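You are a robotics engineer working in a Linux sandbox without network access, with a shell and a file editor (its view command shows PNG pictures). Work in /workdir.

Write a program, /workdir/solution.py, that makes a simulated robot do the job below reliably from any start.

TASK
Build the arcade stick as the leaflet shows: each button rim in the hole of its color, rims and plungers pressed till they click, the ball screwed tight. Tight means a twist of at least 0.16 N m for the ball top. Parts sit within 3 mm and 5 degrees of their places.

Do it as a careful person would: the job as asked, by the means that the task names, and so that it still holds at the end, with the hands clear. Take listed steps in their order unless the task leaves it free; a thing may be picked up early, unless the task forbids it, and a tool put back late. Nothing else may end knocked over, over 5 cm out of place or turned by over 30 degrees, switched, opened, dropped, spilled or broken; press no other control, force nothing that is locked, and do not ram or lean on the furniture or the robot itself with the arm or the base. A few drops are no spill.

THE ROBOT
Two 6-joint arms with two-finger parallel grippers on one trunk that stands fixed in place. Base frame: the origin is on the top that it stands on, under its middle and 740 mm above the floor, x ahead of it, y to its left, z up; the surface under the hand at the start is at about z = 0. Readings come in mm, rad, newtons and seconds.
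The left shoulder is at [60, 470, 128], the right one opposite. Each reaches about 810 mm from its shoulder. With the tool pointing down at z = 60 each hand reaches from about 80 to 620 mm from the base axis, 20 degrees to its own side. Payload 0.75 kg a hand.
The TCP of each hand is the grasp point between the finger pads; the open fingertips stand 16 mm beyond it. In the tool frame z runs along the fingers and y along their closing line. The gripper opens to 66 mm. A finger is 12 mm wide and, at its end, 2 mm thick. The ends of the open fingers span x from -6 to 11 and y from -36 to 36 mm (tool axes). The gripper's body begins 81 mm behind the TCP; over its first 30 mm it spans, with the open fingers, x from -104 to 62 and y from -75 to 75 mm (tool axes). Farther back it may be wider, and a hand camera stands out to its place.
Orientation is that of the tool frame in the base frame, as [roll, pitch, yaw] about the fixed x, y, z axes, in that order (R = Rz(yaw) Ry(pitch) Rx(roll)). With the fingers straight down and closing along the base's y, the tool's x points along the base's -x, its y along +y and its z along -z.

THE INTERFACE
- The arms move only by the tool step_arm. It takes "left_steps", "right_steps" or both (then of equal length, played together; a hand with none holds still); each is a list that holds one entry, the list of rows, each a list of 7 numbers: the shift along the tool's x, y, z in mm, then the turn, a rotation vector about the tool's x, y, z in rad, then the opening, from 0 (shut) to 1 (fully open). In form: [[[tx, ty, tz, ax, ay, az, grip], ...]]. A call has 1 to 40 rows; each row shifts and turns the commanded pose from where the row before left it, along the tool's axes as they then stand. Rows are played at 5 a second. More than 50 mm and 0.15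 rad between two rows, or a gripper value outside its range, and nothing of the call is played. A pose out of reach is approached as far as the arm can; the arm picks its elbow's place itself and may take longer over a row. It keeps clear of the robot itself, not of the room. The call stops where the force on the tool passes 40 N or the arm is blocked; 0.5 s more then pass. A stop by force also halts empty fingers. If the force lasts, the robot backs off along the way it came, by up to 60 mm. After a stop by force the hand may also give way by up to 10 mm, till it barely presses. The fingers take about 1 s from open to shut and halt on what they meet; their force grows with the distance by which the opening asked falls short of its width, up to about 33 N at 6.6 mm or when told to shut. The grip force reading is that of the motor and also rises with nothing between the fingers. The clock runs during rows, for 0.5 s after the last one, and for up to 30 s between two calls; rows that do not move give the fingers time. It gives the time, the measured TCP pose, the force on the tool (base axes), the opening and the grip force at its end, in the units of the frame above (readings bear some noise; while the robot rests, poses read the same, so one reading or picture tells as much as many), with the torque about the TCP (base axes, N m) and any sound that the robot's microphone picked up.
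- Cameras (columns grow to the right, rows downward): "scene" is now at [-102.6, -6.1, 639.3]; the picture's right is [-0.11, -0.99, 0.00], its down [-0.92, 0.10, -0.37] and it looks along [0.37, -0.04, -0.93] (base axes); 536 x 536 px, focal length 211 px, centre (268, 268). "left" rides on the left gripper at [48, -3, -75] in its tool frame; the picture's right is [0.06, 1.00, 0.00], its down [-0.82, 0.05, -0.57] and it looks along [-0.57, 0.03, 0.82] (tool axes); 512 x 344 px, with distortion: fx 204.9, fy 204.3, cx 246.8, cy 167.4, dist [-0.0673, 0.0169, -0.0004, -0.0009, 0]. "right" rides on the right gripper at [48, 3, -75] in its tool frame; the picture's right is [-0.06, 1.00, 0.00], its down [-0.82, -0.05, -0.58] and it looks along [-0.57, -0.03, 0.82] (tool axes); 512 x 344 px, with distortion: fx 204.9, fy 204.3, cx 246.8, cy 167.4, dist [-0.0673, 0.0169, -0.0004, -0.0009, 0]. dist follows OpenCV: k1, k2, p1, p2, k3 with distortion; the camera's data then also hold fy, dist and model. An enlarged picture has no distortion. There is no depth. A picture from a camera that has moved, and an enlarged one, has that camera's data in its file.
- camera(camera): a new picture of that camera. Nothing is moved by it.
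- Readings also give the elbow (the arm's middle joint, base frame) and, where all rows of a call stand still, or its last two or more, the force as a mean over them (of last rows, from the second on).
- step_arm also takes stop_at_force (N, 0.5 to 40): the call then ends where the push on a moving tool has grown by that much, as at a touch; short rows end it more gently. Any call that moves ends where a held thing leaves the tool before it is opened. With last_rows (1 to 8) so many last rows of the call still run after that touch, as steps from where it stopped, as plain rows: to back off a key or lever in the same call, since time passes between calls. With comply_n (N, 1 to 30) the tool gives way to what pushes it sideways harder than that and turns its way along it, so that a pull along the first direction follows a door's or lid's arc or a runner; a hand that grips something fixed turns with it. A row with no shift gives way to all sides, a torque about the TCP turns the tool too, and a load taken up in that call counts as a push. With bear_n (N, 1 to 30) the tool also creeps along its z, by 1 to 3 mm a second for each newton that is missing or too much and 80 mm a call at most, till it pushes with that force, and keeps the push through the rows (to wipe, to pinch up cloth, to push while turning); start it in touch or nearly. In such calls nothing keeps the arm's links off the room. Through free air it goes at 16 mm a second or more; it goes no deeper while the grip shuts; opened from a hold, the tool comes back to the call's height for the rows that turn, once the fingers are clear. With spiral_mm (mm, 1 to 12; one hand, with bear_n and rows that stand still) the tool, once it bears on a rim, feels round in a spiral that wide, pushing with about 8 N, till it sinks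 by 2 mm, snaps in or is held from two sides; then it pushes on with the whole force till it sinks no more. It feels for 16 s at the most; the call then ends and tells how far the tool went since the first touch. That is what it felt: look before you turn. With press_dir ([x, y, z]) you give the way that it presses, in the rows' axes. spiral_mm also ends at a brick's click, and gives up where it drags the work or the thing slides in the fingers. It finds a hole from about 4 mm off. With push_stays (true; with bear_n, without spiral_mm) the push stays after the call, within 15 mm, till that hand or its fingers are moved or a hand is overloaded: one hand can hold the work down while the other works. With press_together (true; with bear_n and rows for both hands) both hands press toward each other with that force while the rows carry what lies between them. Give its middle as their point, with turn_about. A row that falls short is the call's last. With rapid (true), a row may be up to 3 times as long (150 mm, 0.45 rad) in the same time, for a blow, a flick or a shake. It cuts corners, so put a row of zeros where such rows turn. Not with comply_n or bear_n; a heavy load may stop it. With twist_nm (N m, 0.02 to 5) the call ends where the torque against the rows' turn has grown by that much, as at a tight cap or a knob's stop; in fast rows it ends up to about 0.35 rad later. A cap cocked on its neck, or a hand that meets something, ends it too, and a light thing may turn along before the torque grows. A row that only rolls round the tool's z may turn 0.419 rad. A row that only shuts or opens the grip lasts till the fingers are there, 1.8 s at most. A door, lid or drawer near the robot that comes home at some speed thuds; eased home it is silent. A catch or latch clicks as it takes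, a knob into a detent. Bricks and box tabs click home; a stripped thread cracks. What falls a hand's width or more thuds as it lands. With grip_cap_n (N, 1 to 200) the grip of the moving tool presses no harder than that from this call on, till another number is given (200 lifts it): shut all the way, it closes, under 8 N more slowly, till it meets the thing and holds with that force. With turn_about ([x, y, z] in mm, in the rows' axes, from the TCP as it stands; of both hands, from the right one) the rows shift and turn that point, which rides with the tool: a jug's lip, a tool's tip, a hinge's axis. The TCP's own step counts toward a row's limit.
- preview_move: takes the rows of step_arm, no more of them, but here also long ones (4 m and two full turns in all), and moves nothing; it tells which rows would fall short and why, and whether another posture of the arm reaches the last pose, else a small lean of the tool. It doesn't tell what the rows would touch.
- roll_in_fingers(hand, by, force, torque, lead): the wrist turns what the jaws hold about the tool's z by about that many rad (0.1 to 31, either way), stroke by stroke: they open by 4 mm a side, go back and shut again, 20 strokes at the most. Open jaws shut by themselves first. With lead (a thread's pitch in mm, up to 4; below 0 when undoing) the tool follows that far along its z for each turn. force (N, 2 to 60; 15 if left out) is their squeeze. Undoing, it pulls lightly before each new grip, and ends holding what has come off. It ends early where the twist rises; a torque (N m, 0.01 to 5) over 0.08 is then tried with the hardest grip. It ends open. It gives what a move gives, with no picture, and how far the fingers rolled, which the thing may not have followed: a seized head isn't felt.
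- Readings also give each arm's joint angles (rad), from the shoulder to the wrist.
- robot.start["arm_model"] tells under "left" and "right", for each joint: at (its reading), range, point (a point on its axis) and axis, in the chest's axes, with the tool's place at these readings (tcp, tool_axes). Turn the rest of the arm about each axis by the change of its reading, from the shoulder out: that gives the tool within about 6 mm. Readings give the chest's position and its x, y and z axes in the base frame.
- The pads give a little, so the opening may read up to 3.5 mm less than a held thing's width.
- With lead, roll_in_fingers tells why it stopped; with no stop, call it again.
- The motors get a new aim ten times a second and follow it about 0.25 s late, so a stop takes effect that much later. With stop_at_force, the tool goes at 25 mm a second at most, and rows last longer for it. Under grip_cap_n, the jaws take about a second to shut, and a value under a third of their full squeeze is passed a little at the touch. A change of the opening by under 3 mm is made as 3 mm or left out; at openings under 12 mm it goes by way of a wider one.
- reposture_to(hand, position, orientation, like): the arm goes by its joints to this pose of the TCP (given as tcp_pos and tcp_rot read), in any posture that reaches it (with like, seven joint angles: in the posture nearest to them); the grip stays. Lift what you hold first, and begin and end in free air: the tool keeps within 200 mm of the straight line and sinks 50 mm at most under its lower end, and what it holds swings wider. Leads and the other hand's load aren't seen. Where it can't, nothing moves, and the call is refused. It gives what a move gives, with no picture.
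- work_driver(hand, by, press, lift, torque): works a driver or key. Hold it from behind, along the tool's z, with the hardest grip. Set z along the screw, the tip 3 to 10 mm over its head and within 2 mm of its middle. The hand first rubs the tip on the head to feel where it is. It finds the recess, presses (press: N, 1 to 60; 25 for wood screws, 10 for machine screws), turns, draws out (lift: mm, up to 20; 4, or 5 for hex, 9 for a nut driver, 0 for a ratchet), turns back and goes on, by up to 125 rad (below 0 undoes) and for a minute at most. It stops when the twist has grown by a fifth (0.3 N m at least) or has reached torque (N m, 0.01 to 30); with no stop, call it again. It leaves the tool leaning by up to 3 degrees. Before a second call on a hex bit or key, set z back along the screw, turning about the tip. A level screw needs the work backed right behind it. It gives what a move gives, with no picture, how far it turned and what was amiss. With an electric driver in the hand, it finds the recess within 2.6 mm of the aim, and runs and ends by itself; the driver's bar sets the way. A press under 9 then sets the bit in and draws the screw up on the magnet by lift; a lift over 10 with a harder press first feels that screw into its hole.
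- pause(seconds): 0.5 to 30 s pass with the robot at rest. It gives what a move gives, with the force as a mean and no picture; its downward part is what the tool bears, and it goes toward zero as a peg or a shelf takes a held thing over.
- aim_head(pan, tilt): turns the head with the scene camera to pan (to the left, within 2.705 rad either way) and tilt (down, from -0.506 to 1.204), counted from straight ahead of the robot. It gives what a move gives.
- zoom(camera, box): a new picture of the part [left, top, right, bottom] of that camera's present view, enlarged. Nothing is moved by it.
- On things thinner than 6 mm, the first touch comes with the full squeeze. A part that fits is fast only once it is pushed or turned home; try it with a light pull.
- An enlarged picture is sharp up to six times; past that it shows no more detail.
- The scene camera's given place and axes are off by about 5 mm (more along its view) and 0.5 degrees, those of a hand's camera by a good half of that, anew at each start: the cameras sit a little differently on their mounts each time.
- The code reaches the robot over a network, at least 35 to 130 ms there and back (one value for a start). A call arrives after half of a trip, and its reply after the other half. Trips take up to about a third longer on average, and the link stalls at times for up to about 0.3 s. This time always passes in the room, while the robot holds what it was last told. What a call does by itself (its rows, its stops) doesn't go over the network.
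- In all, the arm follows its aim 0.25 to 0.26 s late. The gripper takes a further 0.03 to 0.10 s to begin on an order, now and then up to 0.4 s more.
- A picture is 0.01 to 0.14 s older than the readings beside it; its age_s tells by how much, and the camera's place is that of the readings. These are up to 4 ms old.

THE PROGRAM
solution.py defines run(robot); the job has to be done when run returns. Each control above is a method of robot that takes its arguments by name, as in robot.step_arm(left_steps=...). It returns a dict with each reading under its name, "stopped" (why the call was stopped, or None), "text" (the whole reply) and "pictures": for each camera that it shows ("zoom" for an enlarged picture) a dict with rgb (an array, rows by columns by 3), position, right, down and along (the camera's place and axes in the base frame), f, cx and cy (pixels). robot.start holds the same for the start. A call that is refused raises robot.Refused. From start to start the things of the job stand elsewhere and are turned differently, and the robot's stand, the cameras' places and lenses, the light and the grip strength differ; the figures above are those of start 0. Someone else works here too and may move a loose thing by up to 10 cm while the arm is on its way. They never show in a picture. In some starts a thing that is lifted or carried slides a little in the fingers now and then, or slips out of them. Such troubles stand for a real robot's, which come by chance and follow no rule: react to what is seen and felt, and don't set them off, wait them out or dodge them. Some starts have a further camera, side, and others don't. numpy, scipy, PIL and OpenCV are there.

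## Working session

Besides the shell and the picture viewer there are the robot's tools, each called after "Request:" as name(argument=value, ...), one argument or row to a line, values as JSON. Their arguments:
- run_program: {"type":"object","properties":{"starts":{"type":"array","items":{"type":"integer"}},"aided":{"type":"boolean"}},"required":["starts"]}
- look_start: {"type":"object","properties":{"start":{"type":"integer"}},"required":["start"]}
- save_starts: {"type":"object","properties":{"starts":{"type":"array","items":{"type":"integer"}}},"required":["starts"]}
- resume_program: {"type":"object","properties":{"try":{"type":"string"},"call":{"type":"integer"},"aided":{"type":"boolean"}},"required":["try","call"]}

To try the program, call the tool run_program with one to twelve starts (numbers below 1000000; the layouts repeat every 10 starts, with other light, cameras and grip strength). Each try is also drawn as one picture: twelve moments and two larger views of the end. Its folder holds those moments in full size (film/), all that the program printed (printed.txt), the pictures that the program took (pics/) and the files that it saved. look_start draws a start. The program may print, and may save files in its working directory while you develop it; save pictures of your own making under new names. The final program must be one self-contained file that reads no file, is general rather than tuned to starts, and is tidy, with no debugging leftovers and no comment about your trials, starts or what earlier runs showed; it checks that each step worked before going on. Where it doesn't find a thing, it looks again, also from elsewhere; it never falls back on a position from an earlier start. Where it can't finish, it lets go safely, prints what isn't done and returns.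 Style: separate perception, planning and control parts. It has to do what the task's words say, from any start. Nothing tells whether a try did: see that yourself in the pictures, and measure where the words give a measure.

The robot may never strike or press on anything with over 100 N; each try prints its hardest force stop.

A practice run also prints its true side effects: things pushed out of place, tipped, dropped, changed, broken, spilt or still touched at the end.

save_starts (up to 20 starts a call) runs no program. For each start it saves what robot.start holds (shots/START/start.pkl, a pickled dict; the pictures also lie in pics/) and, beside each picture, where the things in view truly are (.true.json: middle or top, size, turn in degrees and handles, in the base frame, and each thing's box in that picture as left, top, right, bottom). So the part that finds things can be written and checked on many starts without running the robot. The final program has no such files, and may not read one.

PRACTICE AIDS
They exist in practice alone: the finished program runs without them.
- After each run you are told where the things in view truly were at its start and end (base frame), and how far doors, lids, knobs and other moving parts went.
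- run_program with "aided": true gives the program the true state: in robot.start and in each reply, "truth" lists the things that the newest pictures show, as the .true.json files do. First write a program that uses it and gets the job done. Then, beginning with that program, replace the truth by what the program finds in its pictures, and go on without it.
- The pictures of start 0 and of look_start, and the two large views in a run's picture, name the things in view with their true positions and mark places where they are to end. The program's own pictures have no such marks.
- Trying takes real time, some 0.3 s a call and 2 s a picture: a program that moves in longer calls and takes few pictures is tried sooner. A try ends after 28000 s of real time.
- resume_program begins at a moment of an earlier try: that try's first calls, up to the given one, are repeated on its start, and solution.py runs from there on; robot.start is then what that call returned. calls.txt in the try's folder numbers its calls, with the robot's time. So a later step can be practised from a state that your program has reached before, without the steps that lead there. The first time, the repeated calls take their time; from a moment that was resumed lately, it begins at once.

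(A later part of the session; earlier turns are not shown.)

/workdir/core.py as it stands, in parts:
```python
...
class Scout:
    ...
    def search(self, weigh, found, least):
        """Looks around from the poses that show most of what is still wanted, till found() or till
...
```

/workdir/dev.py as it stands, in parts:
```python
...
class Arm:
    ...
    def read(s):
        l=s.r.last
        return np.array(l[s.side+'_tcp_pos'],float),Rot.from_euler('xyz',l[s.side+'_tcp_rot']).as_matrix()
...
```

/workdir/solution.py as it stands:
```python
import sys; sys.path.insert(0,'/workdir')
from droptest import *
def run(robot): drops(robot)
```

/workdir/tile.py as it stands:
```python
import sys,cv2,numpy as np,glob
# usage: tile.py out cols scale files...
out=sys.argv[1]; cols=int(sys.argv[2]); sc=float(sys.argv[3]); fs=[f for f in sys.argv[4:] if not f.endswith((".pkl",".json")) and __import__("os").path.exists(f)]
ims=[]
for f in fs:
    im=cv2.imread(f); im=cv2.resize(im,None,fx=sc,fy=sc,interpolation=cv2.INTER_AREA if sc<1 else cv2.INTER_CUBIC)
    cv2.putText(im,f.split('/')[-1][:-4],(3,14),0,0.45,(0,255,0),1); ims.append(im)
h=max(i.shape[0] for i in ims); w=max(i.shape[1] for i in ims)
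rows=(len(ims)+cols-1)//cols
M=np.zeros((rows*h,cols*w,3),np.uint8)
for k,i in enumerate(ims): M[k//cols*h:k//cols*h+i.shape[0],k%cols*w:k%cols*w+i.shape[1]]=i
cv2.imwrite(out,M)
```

View /workdir/a.png

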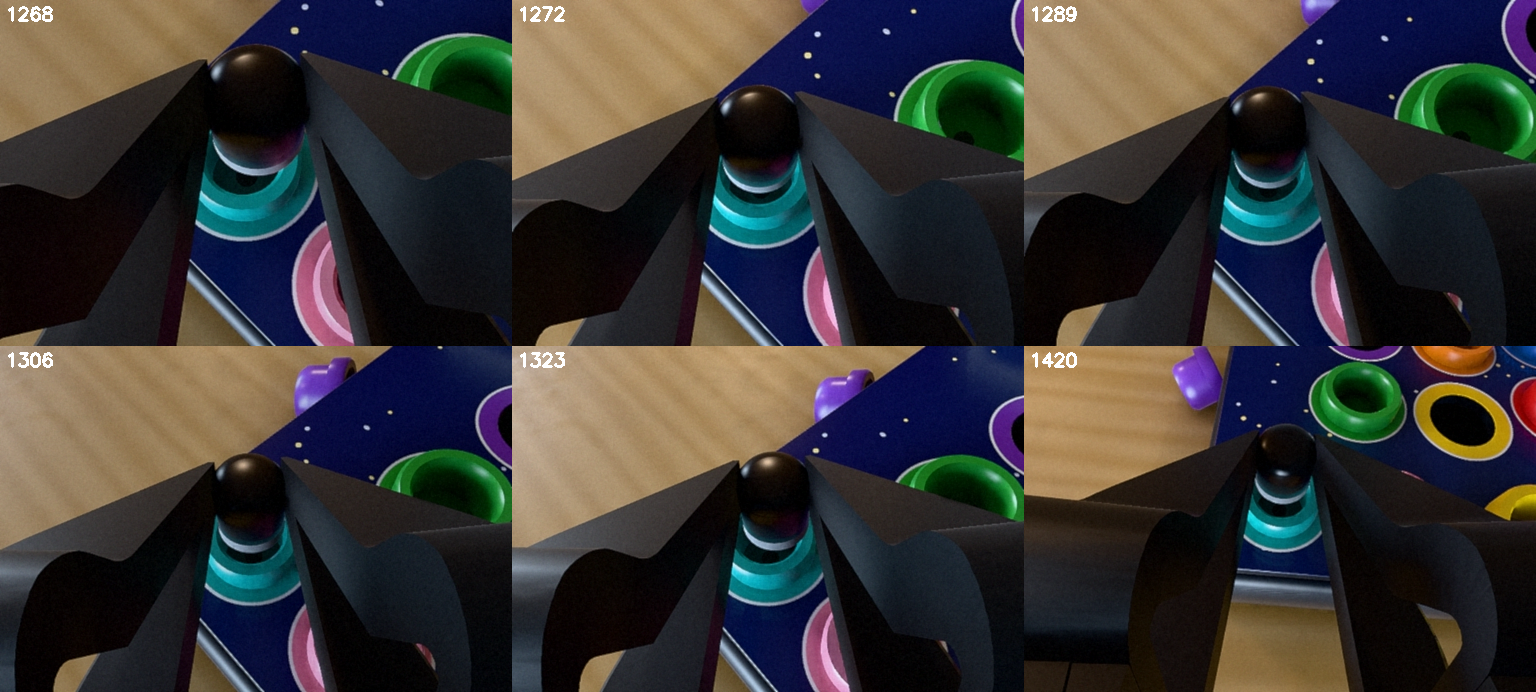

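```bash
cd /workdir && grep -l "spiral_mm" runs/*/solution.py *.py old/* 2>/dev/null | head; grep -l spiral runs/*/calls.txt | head; head -3 runs/039_start118/calls.txt | cut -c1-200; cat > t_ins.py <<'E'
import re,glob,collections,sys
tot=collections.defaultdict(list)
for d in sorted(sum((glob.glob(f'runs/{p}*') for p in sys.argv[1:]),[])):
    txt=open(d+'/out.txt').read()
    for blk in re.split(r'\n(?=== \[)',txt)[1:]:
        h=blk.split('\n')[0]
        if ' final ' not in h: continue
        kind=re.search(r't=\S+ (.*?) (in|on) ',h).group(1); kind='rim' if 'rim' in kind else kind
        n=len(re.findall('see_held fit',blk))//2
        if n: tot[kind].append((n,d[-3:],re.search(r'place z \[(.*)\]',h).group(1).split(',')[2]))
for k,v in tot.items():
    print(k,len(v),sorted(collections.Counter(n for n,_,_ in v).items()),[x for x in v if x[0]>1][:14])
E
python3 t_ins.py 029 030
```

```text
runs/021_start0/solution.py
1 0.1 s camera
2 1.1 s reposture_to
3 1.2 s preview_move
rim 140 [(1, 134), (2, 3), (3, 3)] [(3, '103', ' -0.79'), (3, '106', ' -0.92'), (2, '113', ' -0.92'), (2, '114', ' -0.87'), (3, '116', ' -0.92'), (2, '116', ' -0.92')]
black plunger 35 [(1, 27), (2, 2), (3, 6)] [(2, '103', ' -0.5'), (2, '103', ' -0.5'), (3, '104', ' -0.61'), (3, '108', ' -0.61'), (3, '115', ' -0.61'), (3, '117', ' -0.61'), (3, '118', ' -0.61'), (3, '120', ' -0.61')]
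white plunger 77 [(1, 75), (2, 1), (3, 1)] [(3, '115', ' -0.92'), (2, '116', ' -0.97')]
dust cover 12 [(1, 12)] []
sleeve 13 [(1, 12), (2, 1)] [(2, '113', ' -0.5')]
ball 12 [(1, 12)] []
```

```bash
cd /workdir && cat > t_ins2.py <<'E'
import re,glob,collections,sys,numpy as np
TR=((0,0),(-1.3,0),(1.3,0),(0,1.2),(0,-1.2))
tot=collections.defaultdict(list)
num=lambda s:np.array([float(x) for x in re.findall(r'-?\d+\.?\d*',s)])
for d in sorted(sum((glob.glob(f'runs/{p}*') for p in sys.argv[1:]),[])):
    txt=open(d+'/out.txt').read()
    for blk in re.split(r'\n(?=== \[)',txt)[1:]:
        h=blk.split('\n')[0]
        if ' final ' not in h or 'does not go' in blk or 'tipped' in blk: continue
        kind=re.search(r't=\S+ (.*?) (in|on) ',h).group(1); kind=('small rim' if kind[:4] in('teal','pink') else 'rim') if 'rim' in kind else kind
        n=len(re.findall('see_held fit',blk))//2
        if not n or kind=='ball': continue
        z=num(re.search(r'place z \[(.*)\]',h).group(1))
        if np.linalg.norm(z[:2])<0.1: continue
        u=np.r_[z[:2]/np.linalg.norm(z[:2]),0]; s=np.cross([0,0,1],u)
        last=blk[blk.rindex('see_held fit'):]
        held=num(re.search(r'held \[(.*?)\]',last).group(1))
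        L=last.split('\n'); i=[k for k,l in enumerate(L) if 'sink rest' in l]
        if len(i)<2: continue
        c=[l for l in L[:i[1]] if 'creep' in l]
        e=np.mean([num(re.search(r'z=\S+ \[(.*?)\]',l).group(1)) for l in c[-2:]],axis=0)
        lean=np.degrees(np.arccos(-z[2]))
        foot=e[:3]+np.cross(np.radians(e[3:]),u*8+[0,0,-14])
        tot[kind].append((round(lean),n,foot@u,foot@s,int(d[-3:])))
for k,v in tot.items():
    v=np.array(v); print(k)
    for lean in np.unique(np.round(v[:,0]/7.5)):
        w=v[np.round(v[:,0]/7.5)==lean]
        for n in np.unique(w[:,1]):
            x=w[w[:,1]==n]; print('   lean',lean*7.5,'try',n,'count',len(x),'along',x[:,2].mean().round(2),'sd',x[:,2].std().round(2),'side',x[:,3].mean().round(2),x[:,3].std().round(2))
E
python3 t_ins2.py 029 030 039
```

```text
small rim
   lean 7.5 try 1.0 count 1 along 0.42 sd 0.0 side 0.13 0.0
   lean 15.0 try 1.0 count 11 along 0.1 sd 0.34 side 0.03 0.25
   lean 22.5 try 1.0 count 9 along -0.05 sd 0.28 side -0.04 0.25
   lean 22.5 try 2.0 count 1 along 0.36 sd 0.0 side 0.09 0.0
   lean 30.0 try 1.0 count 11 along 0.14 sd 0.33 side 0.04 0.32
   lean 37.5 try 1.0 count 5 along 0.16 sd 0.37 side -0.09 0.24
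   lean 60.0 try 1.0 count 2 along -0.09 sd 0.14 side 0.33 0.69
rim
   lean 7.5 try 1.0 count 15 along 0.07 sd 0.32 side 0.15 0.31
   lean 7.5 try 3.0 count 1 along 0.86 sd 0.0 side 0.07 0.0
   lean 15.0 try 1.0 count 36 along 0.08 sd 0.29 side 0.13 0.24
   lean 22.5 try 1.0 count 31 along 0.02 sd 0.32 side -0.01 0.27
   lean 22.5 try 2.0 count 2 along 0.05 sd 1.01 side 0.24 0.0
   lean 22.5 try 3.0 count 2 along 0.38 sd 0.28 side 0.12 0.29
   lean 30.0 try 1.0 count 9 along 0.19 sd 0.35 side 0.1 0.28
   lean 30.0 try 2.0 count 1 along 0.95 sd 0.0 side -0.32 0.0
   lean 37.5 try 1.0 count 1 along 0.47 sd 0.0 side 0.34 0.0
   lean 37.5 try 2.0 count 1 along 0.47 sd 0.0 side -0.13 0.0
   lean 37.5 try 3.0 count 1 along 0.14 sd 0.0 side -0.32 0.0
   lean 45.0 try 1.0 count 2 along -0.21 sd 0.22 side 0.01 0.55
black plunger
   lean 37.5 try 1.0 count 1 along -0.05 sd 0.0 side -0.66 0.0
   lean 45.0 try 1.0 count 1 along -0.52 sd 0.0 side -0.02 0.0
   lean 52.5 try 1.0 count 13 along -0.32 sd 0.23 side 0.05 0.43
   lean 52.5 try 2.0 count 1 along 0.17 sd 0.0 side -0.89 0.0
   lean 52.5 try 3.0 count 5 along -0.03 sd 0.25 side 0.02 0.28
   lean 52.5 try 6.0 count 1 along 0.41 sd 0.0 side -0.37 0.0
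   lean 60.0 try 1.0 count 11 along -0.46 sd 0.31 side -0.01 0.35
   lean 60.0 try 2.0 count 2 along 0.01 sd 0.3 side -0.13 0.13
white plunger
   lean 7.5 try 1.0 count 17 along 0.1 sd 0.26 side -0.03 0.27
   lean 15.0 try 1.0 count 20 along -0.02 sd 0.28 side -0.0 0.22
   lean 15.0 try 2.0 count 1 along 0.92 sd 0.0 side -0.12 0.0
   lean 22.5 try 1.0 count 13 along -0.15 sd 0.57 side 0.04 0.32
   lean 22.5 try 3.0 count 1 along 0.13 sd 0.0 side -0.46 0.0
   lean 30.0 try 1.0 count 4 along 0.44 sd 0.24 side -0.02 0.32
   lean 52.5 try 1.0 count 2 along -0.54 sd 0.29 side -0.25 0.67
   lean 60.0 try 1.0 count 1 along 0.6 sd 0.0 side -2.97 0.0
   lean 60.0 try 2.0 count 1 along 0.13 sd 0.0 side -0.53 0.0
dust cover
   lean 7.5 try 1.0 count 2 along 0.0 sd 0.07 side 0.29 0.04
   lean 15.0 try 1.0 count 6 along -0.08 sd 0.37 side 0.04 0.31
   lean 22.5 try 1.0 count 4 along 0.83 sd 0.72 side -0.41 0.6
   lean 30.0 try 1.0 count 1 along 0.0 sd 0.0 side -0.35 0.0
sleeve
   lean 7.5 try 1.0 count 2 along -0.17 sd 0.01 side 0.21 0.39
   lean 15.0 try 1.0 count 4 along 0.18 sd 0.24 side 0.09 0.23
   lean 22.5 try 1.0 count 3 along 0.02 sd 0.13 side 0.1 0.14
   lean 52.5 try 1.0 count 2 along -0.28 sd 0.03 side -0.38 0.05
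   lean 60.0 try 1.0 count 1 along -0.05 sd 0.0 side 0.26 0.0
   lean 60.0 try 2.0 count 1 along 0.11 sd 0.0 side -0.37 0.0
```

```bash
cd /workdir && awk '/DROP \[1459\]/,/DONE black plunger in the pink/' runs/039_start118/out.txt | grep  "^==\|sink rest\|^black\|  case\|see_held" | cut -c1-210 | awk '/^==/{print;next} /^black/{print;next} /sink rest/{printf "sink %s | ",$4} /case/{printf "c%s/%s ",$3,$5} /see_held/{printf "h%s ",$6}'; echo; grep -h "^==.*black plunger.*final" runs/030*/out.txt runs/029*/out.txt | awk '{print}' | sed 's/.*\(arm .\).*cost/\1 cost/' | cut -c1-90 | head -40
```

```text
black plunger in the pink rim: dropped
== [1472] t=1936/1665 black plunger in the pink rim from [ 387.9 -260.     9.6] [-0.9  0.4  0. ] arm 1 final cost 15.9 pick z [0.56, -0.23, -0.8] place z [0.56, 0.56, -0.61]
h0.97 h0.96 sink 6.1 | h0.96 h0.99 sink 7.3 | h0.95 h0.97 sink 9.6 | h0.93 h0.96 sink 9.6 | h0.97 h0.97 sink 9.7 | black plunger in the pink rim: the black plunger does not go into its place
h0.95 sink 9.2 | == [1589] t=2064/1808 black plunger in the pink rim from [ 138.9 -159.7    9.8] [-1. -0.  0.] arm 1 final cost 15.3 pick z [0.6, 0.0, -0.8] place z [0.56, 0.56, -0.61]
h0.96 h0.96 sink 7.1 | h0.96 h0.99 sink 7.7 | h0.99 h0.99 sink 8.9 | h0.96 h0.99 sink 9.5 | h0.96 h1.0 sink 8.5 | black plunger in the pink rim: the black plunger does not go into its place
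h0.89 sink 9.0 | == [1703] t=2178/1949 black plunger in the pink rim from [ 237.6 -207.4   10. ] [ 0.7 -0.7 -0. ] arm 1 final cost 17.7 pick z [-0.43, 0.45, -0.78] place z [0.56, 0.56, -0.61]
h0.98 h1.0 sink 6.6 | h0.97 h0.96 sink 8.8 | h0.97 h0.94 sink 5.2 | h0.96 h0.97 sink 4.5 | h0.97 h0.96 sink 7.4 | black plunger in the pink rim: the black plunger does not go into its place
h0.92 sink 8.9 | == [1820] t=2284/2082 black plunger in the pink rim from [ 197.6 -246.7    9.7] [ 0.7 -0.7 -0. ] arm 1 final cost 16.8 pick z [-0.5, 0.5, -0.7] place z [0.71, -0.0, -0.71]
h0.98 h1.0 sink 0.0 | sink -0.1 | sink 10.6 | 
arm 1 cost 12.1 pick z [0.21, 0.59, -0.78] place z [-0.21, 0.77, -0.61]
arm 1 cost 10.4 pick z [0.61, 0.01, -0.79] place z [-0.69, 0.4, -0.61]
arm 1 cost 11.0 pick z [0.01, 0.62, -0.79] place z [-0.56, 0.56, -0.61]
arm 1 cost 13.3 pick z [0.02, 0.62, -0.79] place z [0.21, 0.77, -0.61]
arm 1 cost 17.9 pick z [0.1, -0.61, -0.79] place z [-0.21, 0.77, -0.61]
arm 1 cost 15.0 pick z [0.44, 0.44, -0.78] place z [-0.4, 0.69, -0.61]
arm 1 cost 18.9 pick z [-0.61, -0.16, -0.77] place z [-0.4, 0.69, -0.61]
arm 1 cost 12.3 pick z [0.44, 0.44, -0.78] place z [-0.21, 0.77, -0.61]
arm 1 cost 23.2 pick z [0.3, -0.55, -0.78] place z [0.21, 0.77, -0.61]
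arm 1 cost 23.2 pick z [0.3, -0.55, -0.78] place z [0.21, 0.77, -0.61]
arm 0 cost 10.8 pick z [0.0, -0.5, -0.87] place z [-0.0, -0.87, -0.5]
arm 0 cost 8.3 pick z [-0.33, -0.35, -0.88] place z [-0.0, -0.87, -0.5]
arm 1 cost 11.3 pick z [0.61, 0.0, -0.79] place z [0.0, 0.79, -0.61]
arm 1 cost 10.3 pick z [0.01, 0.59, -0.81] place z [-0.21, 0.77, -0.61]
arm 1 cost 12.2 pick z [-0.1, 0.62, -0.78] place z [0.56, 0.56, -0.61]
arm 1 cost 16.4 pick z [-0.46, -0.15, -0.87] place z [0.75, -0.43, -0.5]
arm 1 cost 12.3 pick z [-0.53, 0.04, -0.84] place z [0.0, 0.87, -0.5]
arm 1 cost 10.6 pick z [-0.43, 0.43, -0.8] place z [-0.56, 0.56, -0.61]
arm 1 cost 12.0 pick z [-0.32, 0.54, -0.78] place z [-0.21, 0.77, -0.61]
arm 1 cost 9.7 pick z [-0.01, -0.59, -0.8] place z [-0.21, 0.77, -0.61]
arm 1 cost 10.5 pick z [-0.02, 0.51, -0.86] place z [-0.61, 0.61, -0.5]
arm 1 cost 11.2 pick z [-0.52, 0.06, -0.85] place z [-0.84, 0.22, -0.5]
arm 1 cost 8.3 pick z [0.16, 0.45, -0.88] place z [-0.22, 0.84, -0.5]
arm 1 cost 9.7 pick z [0.5, 0.01, -0.86] place z [-0.22, 0.84, -0.5]
arm 1 cost 10.2 pick z [0.59, 0.0, -0.81] place z [-0.56, 0.56, -0.61]
arm 1 cost 13.5 pick z [0.43, -0.43, -0.79] place z [0.21, 0.77, -0.61]
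arm 1 cost 23.2 pick z [0.3, -0.55, -0.78] place z [0.21, 0.77, -0.61]
arm 1 cost 23.2 pick z [0.3, -0.55, -0.78] place z [0.21, 0.77, -0.61]
arm 1 cost 7.9 pick z [0.15, -0.58, -0.8] place z [0.53, 0.3, -0.79]
arm 1 cost 8.0 pick z [0.15, -0.59, -0.8] place z [0.53, 0.3, -0.79]
arm 1 cost 7.9 pick z [-0.53, 0.29, -0.8] place z [0.16, 0.59, -0.79]
arm 0 cost 10.5 pick z [0.35, -0.34, -0.87] place z [-0.0, -0.87, -0.5]
arm 0 cost 11.5 pick z [0.33, -0.35, -0.88] place z [-0.0, -0.87, -0.5]
arm 1 cost 10.9 pick z [-0.55, -0.19, -0.81] place z [0.56, 0.56, -0.61]
arm 1 cost 13.0 pick z [-0.1, 0.62, -0.78] place z [0.56, 0.56, -0.61]
arm 0 cost 2.5 pick z [0.26, 0.0, -0.97] place z [0.25, 0.07, -0.97]
arm 1 cost 11.2 pick z [0.43, -0.43, -0.79] place z [0.56, 0.56, -0.61]
arm 0 cost 2.4 pick z [0.26, 0.0, -0.97] place z [0.25, 0.07, -0.97]
arm 0 cost 2.3 pick z [0.26, 0.0, -0.97] place z [0.25, 0.07, -0.97]
arm 0 cost 2.3 pick z [0.26, 0.0, -0.97] place z [0.25, 0.07, -0.97]
```

```bash
cd /workdir && awk '/== \[1472\]/,/== \[1589\]/' runs/039_start118/out.txt | grep -v "rise\|gap" | cut -c1-140 | awk '/creep/{c++; last=$0; if($0~/creepT/){if(!t)print prev; t=1}; prev=$0; next} {t=0; print}' | head -48; grep "cal " runs/039_start118/out.txt | tail -3
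```

```text
== [1472] t=1936/1665 black plunger in the pink rim from [ 387.9 -260.     9.6] [-0.9  0.4  0. ] arm 1 final cost 15.9 pick z [0.56, -0.23, 
 [1474] t=1945/1670 move right [ 372.1 -259.1   73.6] off [ 0.6 -0.1 -0.7  0.  -0.1 -0.2]
  [1476] identify black -> black plunger 0.9 [ 387.8 -259.8    9.7] [-0.9  0.4  0. ]
  [1476] recognize fit black plunger 0.96 moved [-0.7  0.4  0.5  0.2  0.5 -0.5] mid [ 387.2 -259.5   10.2]
 [1486] t=1968/1693 move right [244.1  54.7 124.5] off [ 0.4 -1.2 -0.9 -0.4  0.1  0.1]
  [1488] see_held fit black plunger 0.97 moved [ 0.8 -0.6  0.9 -0.5  0.5  0. ] mid [254.3  63.6 100.2]
   held [-9.2  1.  22.3] [ 45.2  -0.  -35.2] w 16.4
  [1489] case 61 of 68 moved [ 0.2 -0.5  0.2  0.2 -0.1 -0.1]
  [1492] see_held fit black plunger 0.96 moved [-0.4  0.  -0.3 -0.2  0.2 -0. ] mid [254.8  66.6  78. ]
   held [-9.6  0.7 22.3] [ 45.4  -0.  -35. ] w 16.4
  [1493] case 95 of 121 moved [-0.3 -0.1  0.   0.3 -0.3 -0. ]
   [1497] creep z=77.9 [ 0.   0.5  2.6  0.2 -0.1  1. ] trim [ 0.1  0.  -0.2] F [-2.2 -3.   7. ]
   [1501] sink rest 6.1
  [1505] see_held fit black plunger 0.96 moved [-1.1 -0.8  0.6 -1.6  1.6 -0. ] mid [252.8  62.8  99.2]
   held [-9.9  0.5 20.9] [ 46.8  -0.  -33.1] w 16.4
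  [1506] case 65 of 71 moved [-0.3  0.1  0.1  0.1 -0.1 -0.1]
  [1509] see_held fit black plunger 0.99 moved [ 0.6  0.2  0.4 -0.   0.  -0. ] mid [255.1  68.6  78.5]
   held [-9.3  0.8 21.2] [ 46.8  -0.  -33.1] w 16.4
  [1510] case 115 of 138 moved [1.1 0.3 0.3 0.2 0.  0.2]
   [1514] creep z=78.4 [-0.9  0.1  2.5  0.6 -0.6 -0.7] trim [-0.2  0.3 -0.2] F [-3.  -4.6  9.6]
   [1518] sink rest 7.3
  [1522] see_held fit black plunger 0.95 moved [-1.9 -1.5 -0.2 -4.3  4.3 -0. ] mid [252.8  63.2  98.8]
   held [-10.9   0.6  19.3] [ 50.   -0.  -27.9] w 16.2
  [1523] case 66 of 70 moved [-0.8 -0.4 -0.   0.2 -0.1 -0.2]
  [1526] see_held fit black plunger 0.97 moved [-0.   0.1 -0.1 -0.5  0.5  0. ] mid [254.2  66.1  78.1]
   held [-10.9   0.5  19.4] [ 50.4  -0.  -27.3] w 16.2
  [1527] case 117 of 156 moved [ 0.6  0.3 -0.1  0.3  0.1  0.2]
   [1531] creep z=79.3 [ 1.1 -0.9  2.2 -0.1 -0.8  4.2] trim [0.1 0.  0.1] F [-0.5 -2.   6.5]
   [1534] sink rest 9.6
  [1538] see_held fit black plunger 0.93 moved [-0.2 -0.  -0.1 -0.1  0.1 -0. ] mid [252.8  63.7  99.4]
   held [-11.1   0.3  19.3] [ 50.4  -0.  -27.2] w 16.2
  [1539] case 61 of 66 moved [-0.8 -0.2 -0.3  0.3 -0.  -0.3]
  [1542] see_held fit black plunger 0.96 moved [ 0.3  0.3  0.1  0.  -0.  -0. ] mid [255.6  67.   79.8]
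   held [-10.8   0.3  19.6] [ 50.4  -0.  -27.3] w 16.2
  [1543] case 123 of 157 moved [ 0.7  0.5 -0.   0.3  0.   0.3]
   [1546] creep z=79.6 [ 0.6 -0.3  2.4  0.6 -1.  -0.1] trim [ 0.   0.2 -0.1] F [ 1.2 -3.3  6.8]
   [1550] sink rest 9.6
  [1554] see_held fit black plunger 0.97 moved [ 0.1 -0.3  0.2  0.4 -0.4  0. ] mid [252.3  62.3  97.5]
   held [-10.8   0.6  19.4] [ 50.1  -0.  -27.8] w 16.2
  [1555] case 68 of 75 moved [-0.7 -0.4  0.1  0.2 -0.1 -0.3]
  [1558] see_held fit black plunger 0.97 moved [-0.1  0.1 -0.2 -0.4  0.3  0. ] mid [253.4  67.6  78.9]
   held [-11.    0.4  19.5] [ 50.3  -0.  -27.4] w 16.2
  [1559] case 115 of 155 moved [ 0.7  0.2 -0.1  0.3  0.   0.2]
   [1562] creep z=79.1 [ 2.3 -0.6  2.6  0.2 -0.3  4.1] trim [ 0.2 -0.   0. ] F [ 0.  -1.9  6.1]
   [1566] sink rest 9.7
black plunger in the pink rim: the black plunger does not go into its place
SAVED trouble at call 1568
 [1575] t=2048/1791 move right [ 129.6 -166.5   72.7] off [ 1.8  0.7 -1.3  0.   0.4  0. ]
  cal [0.05, 0.13, 0.13, 0.18, 0.12, 0.09, 0.13, 0.07] [ 0.2  0.1 -0.4  0.7  1.4 -2. ] [-0.1 -2.1  1.7] [-1.   1.5  0.4] [0.07, 0.09]
  cal [0.06, 0.14, 0.11, 0.06, 0.09, 0.11, 0.15] [-0.9 -0.2 -0.2  5.   0.4  2.7] [-2.3 -0.6  0.3] [ 6.4 -2.5 -0.3] [0.14, 0.17]
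  cal [0.06, 0.14, 0.09, 0.06, 0.09, 0.12, 0.19, 0.07] [-0.9 -0.2 -0.2  5.   0.4  2.7] [-2.2 -0.6  0.3] [ 6.5 -2.5 -0.3] [0.16, 0.19]
```

```bash
cd /workdir && f(){ awk "/DROP \[$2\]/,/DONE $3/" runs/039_start$1/out.txt | grep "^==\|identify\|gap 0\|^[a-z].*: " | cut -c1-190; }; f 114 753 green | head -40; echo; f 114 1692 purple | head -22
```

```text
green rim in its hole: dropped
  [763] identify green -> green rim 0.88 [299.1 117.3  12. ] [ 0.  0. -1.]
== [766] t=1143/959 green rim in its hole from [299.1 117.3  12. ] [ 0.  0. -1.] arm 0 via [ 38.5 191.5  17.5] [ 0.7 -0.7  0. ] cost 52.5 pick z [0.0, -0.71, -0.71] place z [0.5, -0.5, -0.71
  [770] identify green -> green rim 0.93 [299.6 116.7  11.7] [ 0.  0. -1.]
   [776] gap 0 -> 27.7 [300.4 124.4  27.5]
green rim in its hole: the fingers missed the green rim
  [788] identify green -> green rim 0.93 [300.3 117.7  11.7] [ 0.  0. -1.]
== [791] t=1178/990 green rim in its hole from [300.3 117.7  11.7] [ 0.  0. -1.] arm 0 via [ -18.5 -208.5   17.5] [-0.7 -0.7  0. ] cost 59.4 pick z [0.0, -0.71, -0.71] place z [-0.5, -0.5, -
  [795] identify green -> green rim 0.93 [300.5 117.2  11.4] [ 0.  0. -1.]
   [801] gap 0 -> 30.0 [300.6 124.2  25.8]
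green rim in its hole: the green rim slipped out
  [933] identify green -> green rim 0.86 [  39.2 -174.    12.1] [ 0.  0. -1.]
  [934] identify white -> white plunger 0.85 [  77.9 -144.9   13.2] [0. 0. 1.]
  [935] identify white -> white plunger 0.9 [ 104.3 -240.3   14.3] [0. 0. 1.]
  [936] identify white -> white plunger 0.94 [ 303.2 -264.8   10.9] [0. 0. 1.]
  [937] identify white -> white plunger 0.4 [ 156.7 -293.4   12.7] [-0.3 -0.9 -0.1]
  [938] identify white -> white plunger 0.93 [ 268.3 -329.9   11. ] [0. 0. 1.]
  [939] identify white -> white plunger 0.5 [ 216.1 -334.1    7.8] [0.2 1.  0. ]
  [940] identify black -> black plunger 0.82 [ 163.5 -293.3    6. ] [ 0.4  0.9 -0. ]
  [941] identify black -> black plunger 0.82 [ 220.1 -334.6    8. ] [-0.3 -1.  -0. ]
  [946] identify white -> white plunger 0.36 [44.  33.3 12.4] [0. 1. 0.]
  [951] identify orange -> None 0.0 None None
  [952] identify white -> white plunger 0.8 [ 379.3 -209.5   13.5] [0. 0. 1.]
  [953] identify red -> sleeve 0.9 [ 427.9 -157.8   14.2] [0. 0. 1.]
  [958] identify white -> white plunger 0.96 [ 289.5 -464.2   14. ] [0. 0. 1.]
  [959] identify black -> dust cover 0.99 [ 370.9 -286.    13.9] [0. 0. 1.]
  [966] identify purple -> purple rim 0.92 [133.9 314.6  11.9] [0. 0. 1.]
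  [967] identify orange -> red rim 0.78 [ 68.1 320.1  11. ] [0. 0. 1.]
  [968] identify blue -> blue rim 0.87 [222.2 313.9  11.9] [0. 0. 1.]
  [978] identify yellow -> yellow rim 0.86 [217.2 233.2  10.5] [0. 0. 1.]
  [994] identify red -> ball 0.94 [ 460.4 -394.    12.2] [0. 0. 1.]
== [997] t=1463/1207 green rim in its hole from [  39.2 -174.    12.1] [ 0.  0. -1.] arm 1 via [  58.  -280.    17.5] [-1.  0.  0.] cost 40.9 pick z [0.77, 0.21, -0.61] place z [-0.61, 0.0, 
  [1001] identify green -> green rim 0.91 [  40.4 -173.7   11. ] [ 0.  0. -1.]
   [1007] gap 0 -> 23.9 [  30.6 -179.    24.9]
green rim in its hole: the fingers missed the green rim
  [1019] identify green -> green rim 0.91 [  49.  -175.6   12.9] [ 0.  0. -1.]
== [1022] t=1498/1238 green rim in its hole from [  49.  -175.6   12.9] [ 0.  0. -1.] arm 1 via [  42.  -280.    17.5] [1. 0. 0.] cost 42.0 pick z [0.43, 0.43, -0.79] place z [0.79, -0.0, -0
  [1026] identify green -> green rim 0.91 [  49.6 -174.7   12. ] [ 0.  0. -1.]
   [1032] gap 0 -> 23.9 [  38.5 -184.6   20.7]
green rim in its hole: the fingers missed the green rim

purple rim in its hole: dropped
  [1712] identify purple -> purple rim 0.77 [91.9 26.  11.7] [ 0.  0. -1.]
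== [1717] t=2356/2159 purple rim in its hole from [91.9 26.  11.7] [ 0.  0. -1.] arm 0 via [ 38.5 191.5  17.5] [ 0.7 -0.7  0. ] cost 49.2 pick z [-0.18, -0.68, -0.71] place z [0.5, -0.5, -0.
  [1721] identify purple -> purple rim 0.87 [91.8 25.9 11.7] [ 0.  0. -1.]
   [1727] gap 0 -> 27.0 [95.2 32.7 30.5]
purple rim in its hole: the fingers missed the purple rim
  [1741] identify purple -> purple rim 0.84 [93.8 26.1 12.6] [ 0.  0. -1.]
== [1746] t=2400/2213 purple rim in its hole from [93.8 26.1 12.6] [ 0.  0. -1.] arm 0 via [ 38.5 191.5  17.5] [ 0.7 -0.7  0. ] cost 54.8 pick z [-0.18, -0.68, -0.71] place z [0.5, -0.5, -0.
  [1750] identify purple -> purple rim 0.92 [93.1 25.3 12. ] [ 0.  0. -1.]
   [1756] gap 0 -> 27.7 [93.9 29.7 28.2]
purple rim in its hole: the fingers missed the purple rim
  [1770] identify purple -> purple rim 0.85 [93.4 23.5 13.1] [ 0.  0. -1.]
== [1775] t=2445/2258 purple rim in its hole from [93.4 23.5 13.1] [ 0.  0. -1.] arm 0 via [181.5 191.5  17.5] [-0.7 -0.7  0. ] cost 53.9 pick z [-0.16, -0.59, -0.79] place z [-0.56, -0.56, 
  [1779] identify purple -> purple rim 0.88 [92.6 23.1 12. ] [ 0.  0. -1.]
   [1785] gap 0 -> 27.7 [94.9 33.3 23.6]
purple rim in its hole: the fingers missed the purple rim
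  [1799] identify purple -> purple rim 0.82 [93.4 23.8 12.4] [ 0.  0. -1.]
== [1804] t=2490/2295 purple rim in its hole from [93.4 23.8 12.4] [ 0.  0. -1.] arm 0 via [181.5 191.5  17.5] [-0.7 -0.7  0. ] cost 61.1 pick z [-0.18, -0.68, -0.71] place z [-0.5, -0.5, -0
  [1808] identify purple -> purple rim 0.92 [92.4 23.1 11.8] [ 0.  0. -1.]
   [1814] gap 0 -> 23.2 [93.1 29.2 26.8]
purple rim in its hole: the fingers missed the purple rim
  [1828] identify purple -> purple rim 0.81 [88.3 10.3 12.5] [ 0.  0. -1.]
```

```bash
cd /workdir && cat runs/0[23]*/out.txt | grep -E "^  \[[0-9]+\] (step_arm|zoom|camera|reposture_to):" | sed -E 's/^  \[[0-9]+\] //; s/-?[0-9]+(\.[0-9]+)?/N/g' | cut -c1-150 | sort | uniq -c | sort -rn | head -20; grep -h "slipped\|did not get to" runs/0[23][0-8]*/out.txt runs/029*/out.txt runs/037*/printed.txt | sort | uniq -c; python3 - <<'E'
import re,glob,numpy as np
big=[];n=0
for d in sorted(glob.glob('runs/029*')+glob.glob('runs/030*')+glob.glob('runs/028*')+glob.glob('runs/027*')):
    try: txt=open(d+'/out.txt').read()
    except: continue
    for blk in re.split(r'\n(?=== \[)',txt)[1:]:
        for k,m in enumerate(re.findall(r'see_held fit (.*?) (\d\.\d+) moved \[(.*?)\]',blk)[:2]):
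            v=np.array(m[2].split(),float); n+=1
            if np.linalg.norm(v[:3])>2.8 or np.linalg.norm(v[3:])>5: big.append((d[-3:],k,m[0],m[1],np.linalg.norm(v[:3]).round(1),np.linalg.norm(v[3:]).round(1)))
print(n,len(big)); print(*big,sep='\n')
E
```

```text
    288 step_arm:  heard: snap
     65 camera:  taken
     35 step_arm:  left hand out of reach, approached as far as the arm can: row N (row N: joint N at its end (N is at the shoulder); short by N mm and N rad)
     32 step_arm:  heard: thud
     17 step_arm:  right hand out of reach, approached as far as the arm can: row N (row N: the arm would meet the robot's body; short by N mm and N rad)
     13 step_arm: stopped in row N (left hand): the force on the tool passed its limit at N N (the readings are from after the stop); the commanded pose is no
     12 step_arm: stopped in row N (left hand): the held thing left the tool; the commanded pose is now the measured one stopped in row N (left hand): the hel
      9 step_arm: stopped in row N (right hand): the force on the tool passed its limit at N N (the readings are from after the stop); the commanded pose is n
      8 step_arm: stopped in row N (right hand): the torque grew by the amount asked; the commanded pose is now the measured one stopped in row N (right hand)
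      7 step_arm: stopped in row N (left hand): the torque grew by the amount asked; the commanded pose is now the measured one left hand out of reach, approa
      5 step_arm: stopped in row N (left hand): the torque grew by the amount asked; the commanded pose is now the measured one stopped in row N (left hand): 
      3 step_arm: stopped in row N (right hand): the arm was blocked (arm near the robot's body); the commanded pose is now the measured one stopped in row N 
      3 step_arm:  left hand out of reach, approached as far as the arm can: row N (row N: the arm is stretched; short by N mm and N rad)
      1 step_arm:  the right tool went since the first touch: [N, N, N]
      1 step_arm:  right hand out of reach, approached as far as the arm can: row N (row N: the arm is stretched; short by N mm and N rad)
      1 step_arm:  left hand out of reach, approached as far as the arm can: row N (row N: the arm would meet the robot's body; short by N mm and N rad)
      1 black plunger in the pink rim: the left hand did not get to its goal
      1 black plunger in the teal rim: the right hand did not get to its goal
     12 pink rim in its hole: the left hand did not get to its goal
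     12 sleeve on the shaft: the right hand did not get to its goal
     19 white plunger in the blue rim: the right hand did not get to its goal
641 3
('106', 0, 'teal rim', '0.87', np.float64(3.0), np.float64(0.8))
('108', 0, 'black plunger', '0.23', np.float64(5.0), np.float64(2.0))
('108', 1, 'black plunger', '0.26', np.float64(5.9), np.float64(4.9))
```

```bash
cd /workdir && grep -H "held thing left" runs/0[23]*/out.txt | cut -c1-60; grep -H -B6 -A6 "held thing left" runs/0[23][0-8]*/out.txt runs/029*/out.txt | cut -c1-170 | head -60
```

```text
runs/029_start104/out.txt:  [1498] step_arm: stopped in row 
runs/029_start104/out.txt:  [1522] step_arm: stopped in row 
runs/029_start104/out.txt:  [1547] step_arm: stopped in row 
runs/029_start104/out.txt:  [1615] step_arm: stopped in row 
runs/029_start104/out.txt:  [1640] step_arm: stopped in row 
runs/029_start111/out.txt:  [1349] step_arm: stopped in row 
runs/029_start111/out.txt:  [1374] step_arm: stopped in row 
runs/029_start111/out.txt:  [1419] step_arm: stopped in row 
runs/029_start111/out.txt:  [1444] step_arm: stopped in row 
runs/029_start111/out.txt:  [1470] step_arm: stopped in row 
runs/029_start111/out.txt:  [1537] step_arm: stopped in row 
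runs/029_start111/out.txt:  [1559] step_arm: stopped in row 
runs/029_start104/out.txt-   [1493] push [-0.1  0.  -1.3 -0.2 -0.1  0. ] F [ 2.6 -8.8 23.8]
runs/029_start104/out.txt-   [1494] push [ 0.   0.1 -1.2 -0.1 -0.2  0. ] F [  5.1 -11.   26. ]
runs/029_start104/out.txt-   [1495] push [ 0.   0.2 -1.4 -0.1 -0.2  0. ] F [ 0.2 -3.6 23.6]
runs/029_start104/out.txt-   [1496] push [ 0.   0.2 -1.5 -0.1 -0.2  0. ] F [ 4.1 -8.8 30.4]
runs/029_start104/out.txt-  [1497] step_arm: stopped in row 1 (left hand): the force on the tool passed its limit at 40 N (the readings are from after the stop); the comm
runs/029_start104/out.txt-   [1497] push [ 0.   0.2 -1.5 -0.1 -0.2  0. ] F [-2.1  5.  -3.1]
runs/029_start104/out.txt:  [1498] step_arm: stopped in row 4 (left hand): the held thing left the tool; the commanded pose is now the measured one stopped in row 4 (left
runs/029_start104/out.txt-   [1498] rise 40 [240.   46.2 153. ]
runs/029_start104/out.txt-ball on the shaft: the ball did not click
runs/029_start104/out.txt-SAVED trouble at call 1498
runs/029_start104/out.txt- [1502] t=1768/2279 move left [238.7  52.7 170.9] off [ 0.6  0.4  0.8 -0.  -0.1  0.1]
runs/029_start104/out.txt-   [1503] creep z=158.9 [ 0.1  1.  -0.8 -0.1  0.   0.2] trim [-0.   0.1 -0.3] F [ 1.2 -3.4  5.5]
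runs/029_start104/out.txt-  [1504] case 75 moved [ 0.1 -0.1 -1.2  0.8 -0.1 -0.1]
--
runs/029_start104/out.txt-   [1515] push [-0.2  0.2 -0.9  0.   0.   0. ] F [ 2.  -8.8 21.9]
runs/029_start104/out.txt-   [1516] push [-0.2  0.3 -1.   0.   0.   0. ] F [ 2.6 -7.4 23.9]
runs/029_start104/out.txt-   [1517] push [-0.3  0.3 -1.6  0.1 -0.1  0. ] F [-1.1 -1.3 21.6]
runs/029_start104/out.txt-   [1518] push [-0.3  0.4 -1.8  0.1 -0.1  0. ] F [ 3.3 -9.7 26.3]
runs/029_start104/out.txt-   [1519] push [-0.3  0.7 -2.2  0.2 -0.2 -0.1] F [-1.3 -4.4 25.9]
runs/029_start104/out.txt-   [1520] push [-0.3  0.7 -2.3  0.2 -0.2 -0.1] F [  4.1 -14.2  34.9]
runs/029_start104/out.txt:  [1522] step_arm: stopped in row 4 (left hand): the held thing left the tool; the commanded pose is now the measured one stopped in row 4 (left
runs/029_start104/out.txt-   [1522] rise 40 [240.2  47.5 147.1]
runs/029_start104/out.txt-ball on the shaft: the ball did not click
runs/029_start104/out.txt-SAVED trouble at call 1522
runs/029_start104/out.txt- [1526] t=1790/2321 move left [238.9  52.6 170.9] off [ 0.6  0.2  1.   0.1 -0.2 -0. ]
runs/029_start104/out.txt-   [1527] creep z=158.9 [ 0.8 -0.3 -0.8  0.1 -0.1 -0.1] trim [-0.  -0.1  0.1] F [ 0.3 -2.4  6.6]
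runs/029_start104/out.txt-  [1528] case 70 moved [-0.1  0.2 -1.2  0.7 -0.1  0. ]
--
runs/029_start104/out.txt-   [1540] push [-0.2  0.1 -1.6 -0.5 -0.1  0. ] F [ 3.6 -6.2 22.1]
runs/029_start104/out.txt-   [1541] push [-0.2  0.2 -1.8 -0.3 -0.1  0. ] F [ 2.2 -7.3 23.2]
runs/029_start104/out.txt-   [1542] push [-0.2  0.3 -2.1 -0.3 -0.1  0. ] F [ 1.  -3.9 22.8]
runs/029_start104/out.txt-   [1543] push [ 0.   0.6 -2.4 -0.3 -0.1  0. ] F [ 1.9 -4.8 24.2]
runs/029_start104/out.txt-   [1544] push [ 0.1  1.  -3.7 -0.2 -0.2  0. ] F [ 3.8 -8.7 28.7]
runs/029_start104/out.txt-   [1545] push [ 0.1  1.  -3.8 -0.2 -0.2  0. ] F [  6.1 -15.4  35.2]
runs/029_start104/out.txt:  [1547] step_arm: stopped in row 4 (left hand): the held thing left the tool; the commanded pose is now the measured one stopped in row 4 (left
runs/029_start104/out.txt-   [1547] rise 40 [240.9  46.9 149. ]
runs/029_start104/out.txt-ball on the shaft: the ball did not click
runs/029_start104/out.txt-SAVED trouble at call 1547
runs/029_start104/out.txt- [1551] t=1814/2356 move left [238.8  52.8 170.9] off [-0.2 -0.1  1.  -0.3 -0.1 -0.1]
runs/029_start104/out.txt-   [1552] creep z=158.9 [-0.1 -0.1 -0.   0.1 -0.   0.1] trim [ 0.  -0.1  0.1] F [ 2.3 -1.9  5.7]
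runs/029_start104/out.txt-  [1553] case 72 moved [ 0.  -0.4 -1.3  0.7 -0.1  0. ]
--
runs/029_start104/out.txt-   [1608] push [ 0.  -0.1 -1.8 -0.   0.1  0.2] F [ 2.  -1.  18.5]
runs/029_start104/out.txt-   [1609] push [ 0.  -0.1 -1.9 -0.2  0.1  0.3] F [  6.7 -14.4  28.4]
runs/029_start104/out.txt-   [1610] push [ 0.  -0.1 -1.9 -0.1  0.1  0.1] F [ 1.6 -4.5 22.3]
runs/029_start104/out.txt-   [1611] push [ 0.  -0.1 -2.  -0.1  0.1  0.1] F [ 0.8 -1.8 24. ]
runs/029_start104/out.txt-   [1612] push [ 0.   0.  -2.1 -0.1  0.1  0.1] F [  6.9 -13.7  30.4]
runs/029_start104/out.txt-   [1613] push [-0.1  0.2 -2.9 -0.1 -0.   0.1] F [  6.7 -15.9  33.4]
runs/029_start104/out.txt:  [1615] step_arm: stopped in row 4 (left hand): the held thing left the tool; the commanded pose is now the measured one stopped in row 4 (left
runs/029_start104/out.txt-   [1615] rise 40 [240.   48.1 146.2]
runs/029_start104/out.txt-ball on the shaft: the ball did not click
runs/029_start104/out.txt-SAVED trouble at call 1615
runs/029_start104/out.txt- [1619] t=1879/2441 move left [238.7  52.6 170.9] off [-0.9  0.5 -0.3 -0.1 -0.1 -0.1]
runs/029_start104/out.txt-   [1620] creep z=158.9 [-0.5  1.  -0.   0.2  0.2 -0.1] trim [-0.  0. -0.] F [ 0.6 -2.4  7.1]
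runs/029_start104/out.txt-  [1621] case 74 moved [ 0.1  0.3 -1.5  0.7  0.   0. ]
--
runs/029_start104/out.txt-   [1635] push [ 0.   0.1 -3.4 -0.1 -0.1  0.3] F [ 1.2 -7.6 26.2]
runs/029_start104/out.txt-   [1636] push [ 0.   0.2 -3.6 -0.1 -0.1  0.3] F [  3.6 -10.2  29.9]
runs/029_start104/out.txt-   [1637] push [ 0.   0.4 -3.9  0.  -0.2  0.1] F [  5.2 -12.2  33.7]
runs/029_start104/out.txt-   [1638] push [ 0.   0.7 -4.2  0.1 -0.2  0.1] F [ 1.7 -5.3 32.2]
```

```bash
cd /workdir && f(){ awk "/DROP \[$2\]/,/(DONE|STUCK) $3/" runs/039_start$1/out.txt | grep "^==\|identify $4\|gap 0\|^[a-z].*: " | cut -c1-190 | head -$5; echo; }; f 113 5136 dust black 14; f 118 4542 dust black 6; f 118 775 purple purple 5; f 114 6552 sleeve red 5; f 114 6826 ball red 5; f 115 8874 ball red 5;  f 118 5071 ball red 5; f 113 5512 ball red 5
```

```text
dust cover on the shaft: dropped
  [5151] identify black -> dust cover 0.86 [ 345.3 -399.6    5.2] [0. 0. 1.]
== [5154] t=7360/5671 dust cover on the shaft from [ 345.3 -399.6    5.2] [0. 0. 1.] arm 1 final cost 10.7 pick z [0.13, 0.0, -0.99] place z [0.03, 0.13, -0.99]
  [5158] identify black -> dust cover 0.96 [ 345.2 -399.3    6.2] [0. 0. 1.]
   [5164] gap 0 -> 31.7 [ 348.5 -401.5   22.6]
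dust cover on the shaft: the fingers missed the dust cover
  [5176] identify black -> dust cover 0.68 [ 336.  -405.9   -2.9] [0. 0. 1.]
dust cover on the shaft: no hand can bring the dust cover to its place
  [5210] identify black -> dust cover 0.59 [200.8 559.5  10.8] [0. 0. 1.]
  [5271] identify black -> black plunger 0.32 [ 440.4 -253.4    8.2] [-1.  0. -0.]
  [5278] identify black -> black plunger 0.41 [206.9 658.2   7.4] [-0.4 -0.9  0.1]
  [5279] identify black -> dust cover 0.38 [192.  564.   -7.3] [0. 0. 1.]
  [5280] identify black -> black plunger 0.37 [213.3 522.8   7.2] [-0.9 -0.4 -0. ]
  [5287] identify black -> None 0.0 None None

dust cover on the shaft: dropped
  [4553] identify black -> dust cover 0.78 [ 423.6 -191.6   -0.7] [0. 0. 1.]
dust cover on the shaft: no hand can bring the dust cover to its place
  [4593] identify black -> black plunger 0.34 [255.2 579.1   9.2] [1.  0.1 0. ]
  [4620] identify black -> dust cover 0.64 [242.1 615.1   1.2] [0. 0. 1.]
  [4621] identify black -> None 0.0 None None

purple rim in its hole: dropped
  [786] identify purple -> purple rim 0.87 [353.1 161.2  17.5] [ 0.4 -0.9  0.2]
purple rim in its hole: no hand can bring the purple rim to its place

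sleeve on the shaft: dropped
  [6562] identify red -> sleeve 0.83 [ 437.9 -236.5    6.5] [-0.2  1.  -0. ]
sleeve on the shaft: no hand can bring the sleeve to its place
  [6585] identify red -> sleeve 0.45 [ 31.5 144.1   7.4] [-0.7 -0.7  0. ]
  [6644] identify red -> sleeve 0.44 [ 31.8 146.9   6. ] [0.2 1.  0.1]

ball on the shaft: dropped
  [6836] identify red -> ball 0.92 [ 107.8 -287.2   15.3] [0. 0. 1.]
== [6839] t=9354/7578 ball on the shaft from [ 107.8 -287.2   15.3] [0. 0. 1.] arm 1 final cost 4.4 pick z [0.0, 0.0, -1.0] place z [0.0, 0.0, -1.0]
  [6843] identify red -> ball 0.94 [ 111.2 -287.    15.1] [0. 0. 1.]
   [6849] gap 0 -> 31.9 [ 110.4 -287.5   21. ]

ball on the shaft: dropped
  [8885] identify red -> ball 0.96 [ 184.3 -108.3   17.3] [0. 0. 1.]
== [8888] t=11663/10426 ball on the shaft from [ 184.3 -108.3   17.3] [0. 0. 1.] arm 1 via [150.    0.   16.3] [0. 0. 1.] cost 10.4 pick z [0.0, 0.0, -1.0] place z [0.0, 0.0, -1.0]
  [8892] identify red -> ball 0.95 [ 184.  -108.2   17.4] [0. 0. 1.]
   [8898] gap 0 -> 32.9 [ 184.3 -108.4   22.3]

ball on the shaft: dropped
  [5107] identify red -> ball 0.9 [ 623.  -448.6   12.8] [0. 0. 1.]
== [5110] t=7170/5623 ball on the shaft from [ 623.  -448.6   12.8] [0. 0. 1.] arm 1 final cost 2.2 pick z [0.0, 0.0, -1.0] place z [0.0, 0.0, -1.0]
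  [5114] identify red -> ball 0.98 [ 620.  -445.1   17.4] [0. 0. 1.]
   [5120] gap 0 -> 32.4 [ 620.2 -444.9   23.7]

ball on the shaft: dropped
  [5523] identify red -> ball 0.97 [ 198.2 -475.1   14. ] [0. 0. 1.]
== [5527] t=7862/6054 ball on the shaft from [ 198.2 -475.1   14. ] [0. 0. 1.] arm 1 via [ 190.  -280.    16.3] [0. 0. 1.] cost 14.5 pick z [-0.18, 0.18, -0.97] place z [-0.25, 0.07, -0.97]
  [5531] identify red -> ball 0.94 [ 198.3 -475.8   18. ] [0. 0. 1.]
   [5537] gap 0 -> 32.6 [ 200.7 -480.7   24.2]
```

```bash
cd /workdir && R=runs/039_start; python3 tile.py a.png 4 0.73 ${R}113/v/v5151_id* ${R}113/v/v5158_id* ${R}113/v/v5176_id* ${R}118/v/v4553_id* ${R}118/v/v0786_id* ${R}114/v/v6562_id* ${R}114/v/v6836_id* ${R}114/v/v6843_id* ${R}115/v/v8885_id* ${R}115/v/v8892_id* ${R}118/v/v5107_id* ${R}118/v/v5114_id* ${R}113/v/v5523_id* ${R}113/v/v5531_id* $(ls ${R}114/v/v68[5-6]*_see_held.jpg | head -1) $(ls ${R}118/v/v51[2-3]*_see_held.jpg | head -1)
```

```text
(no output)
```

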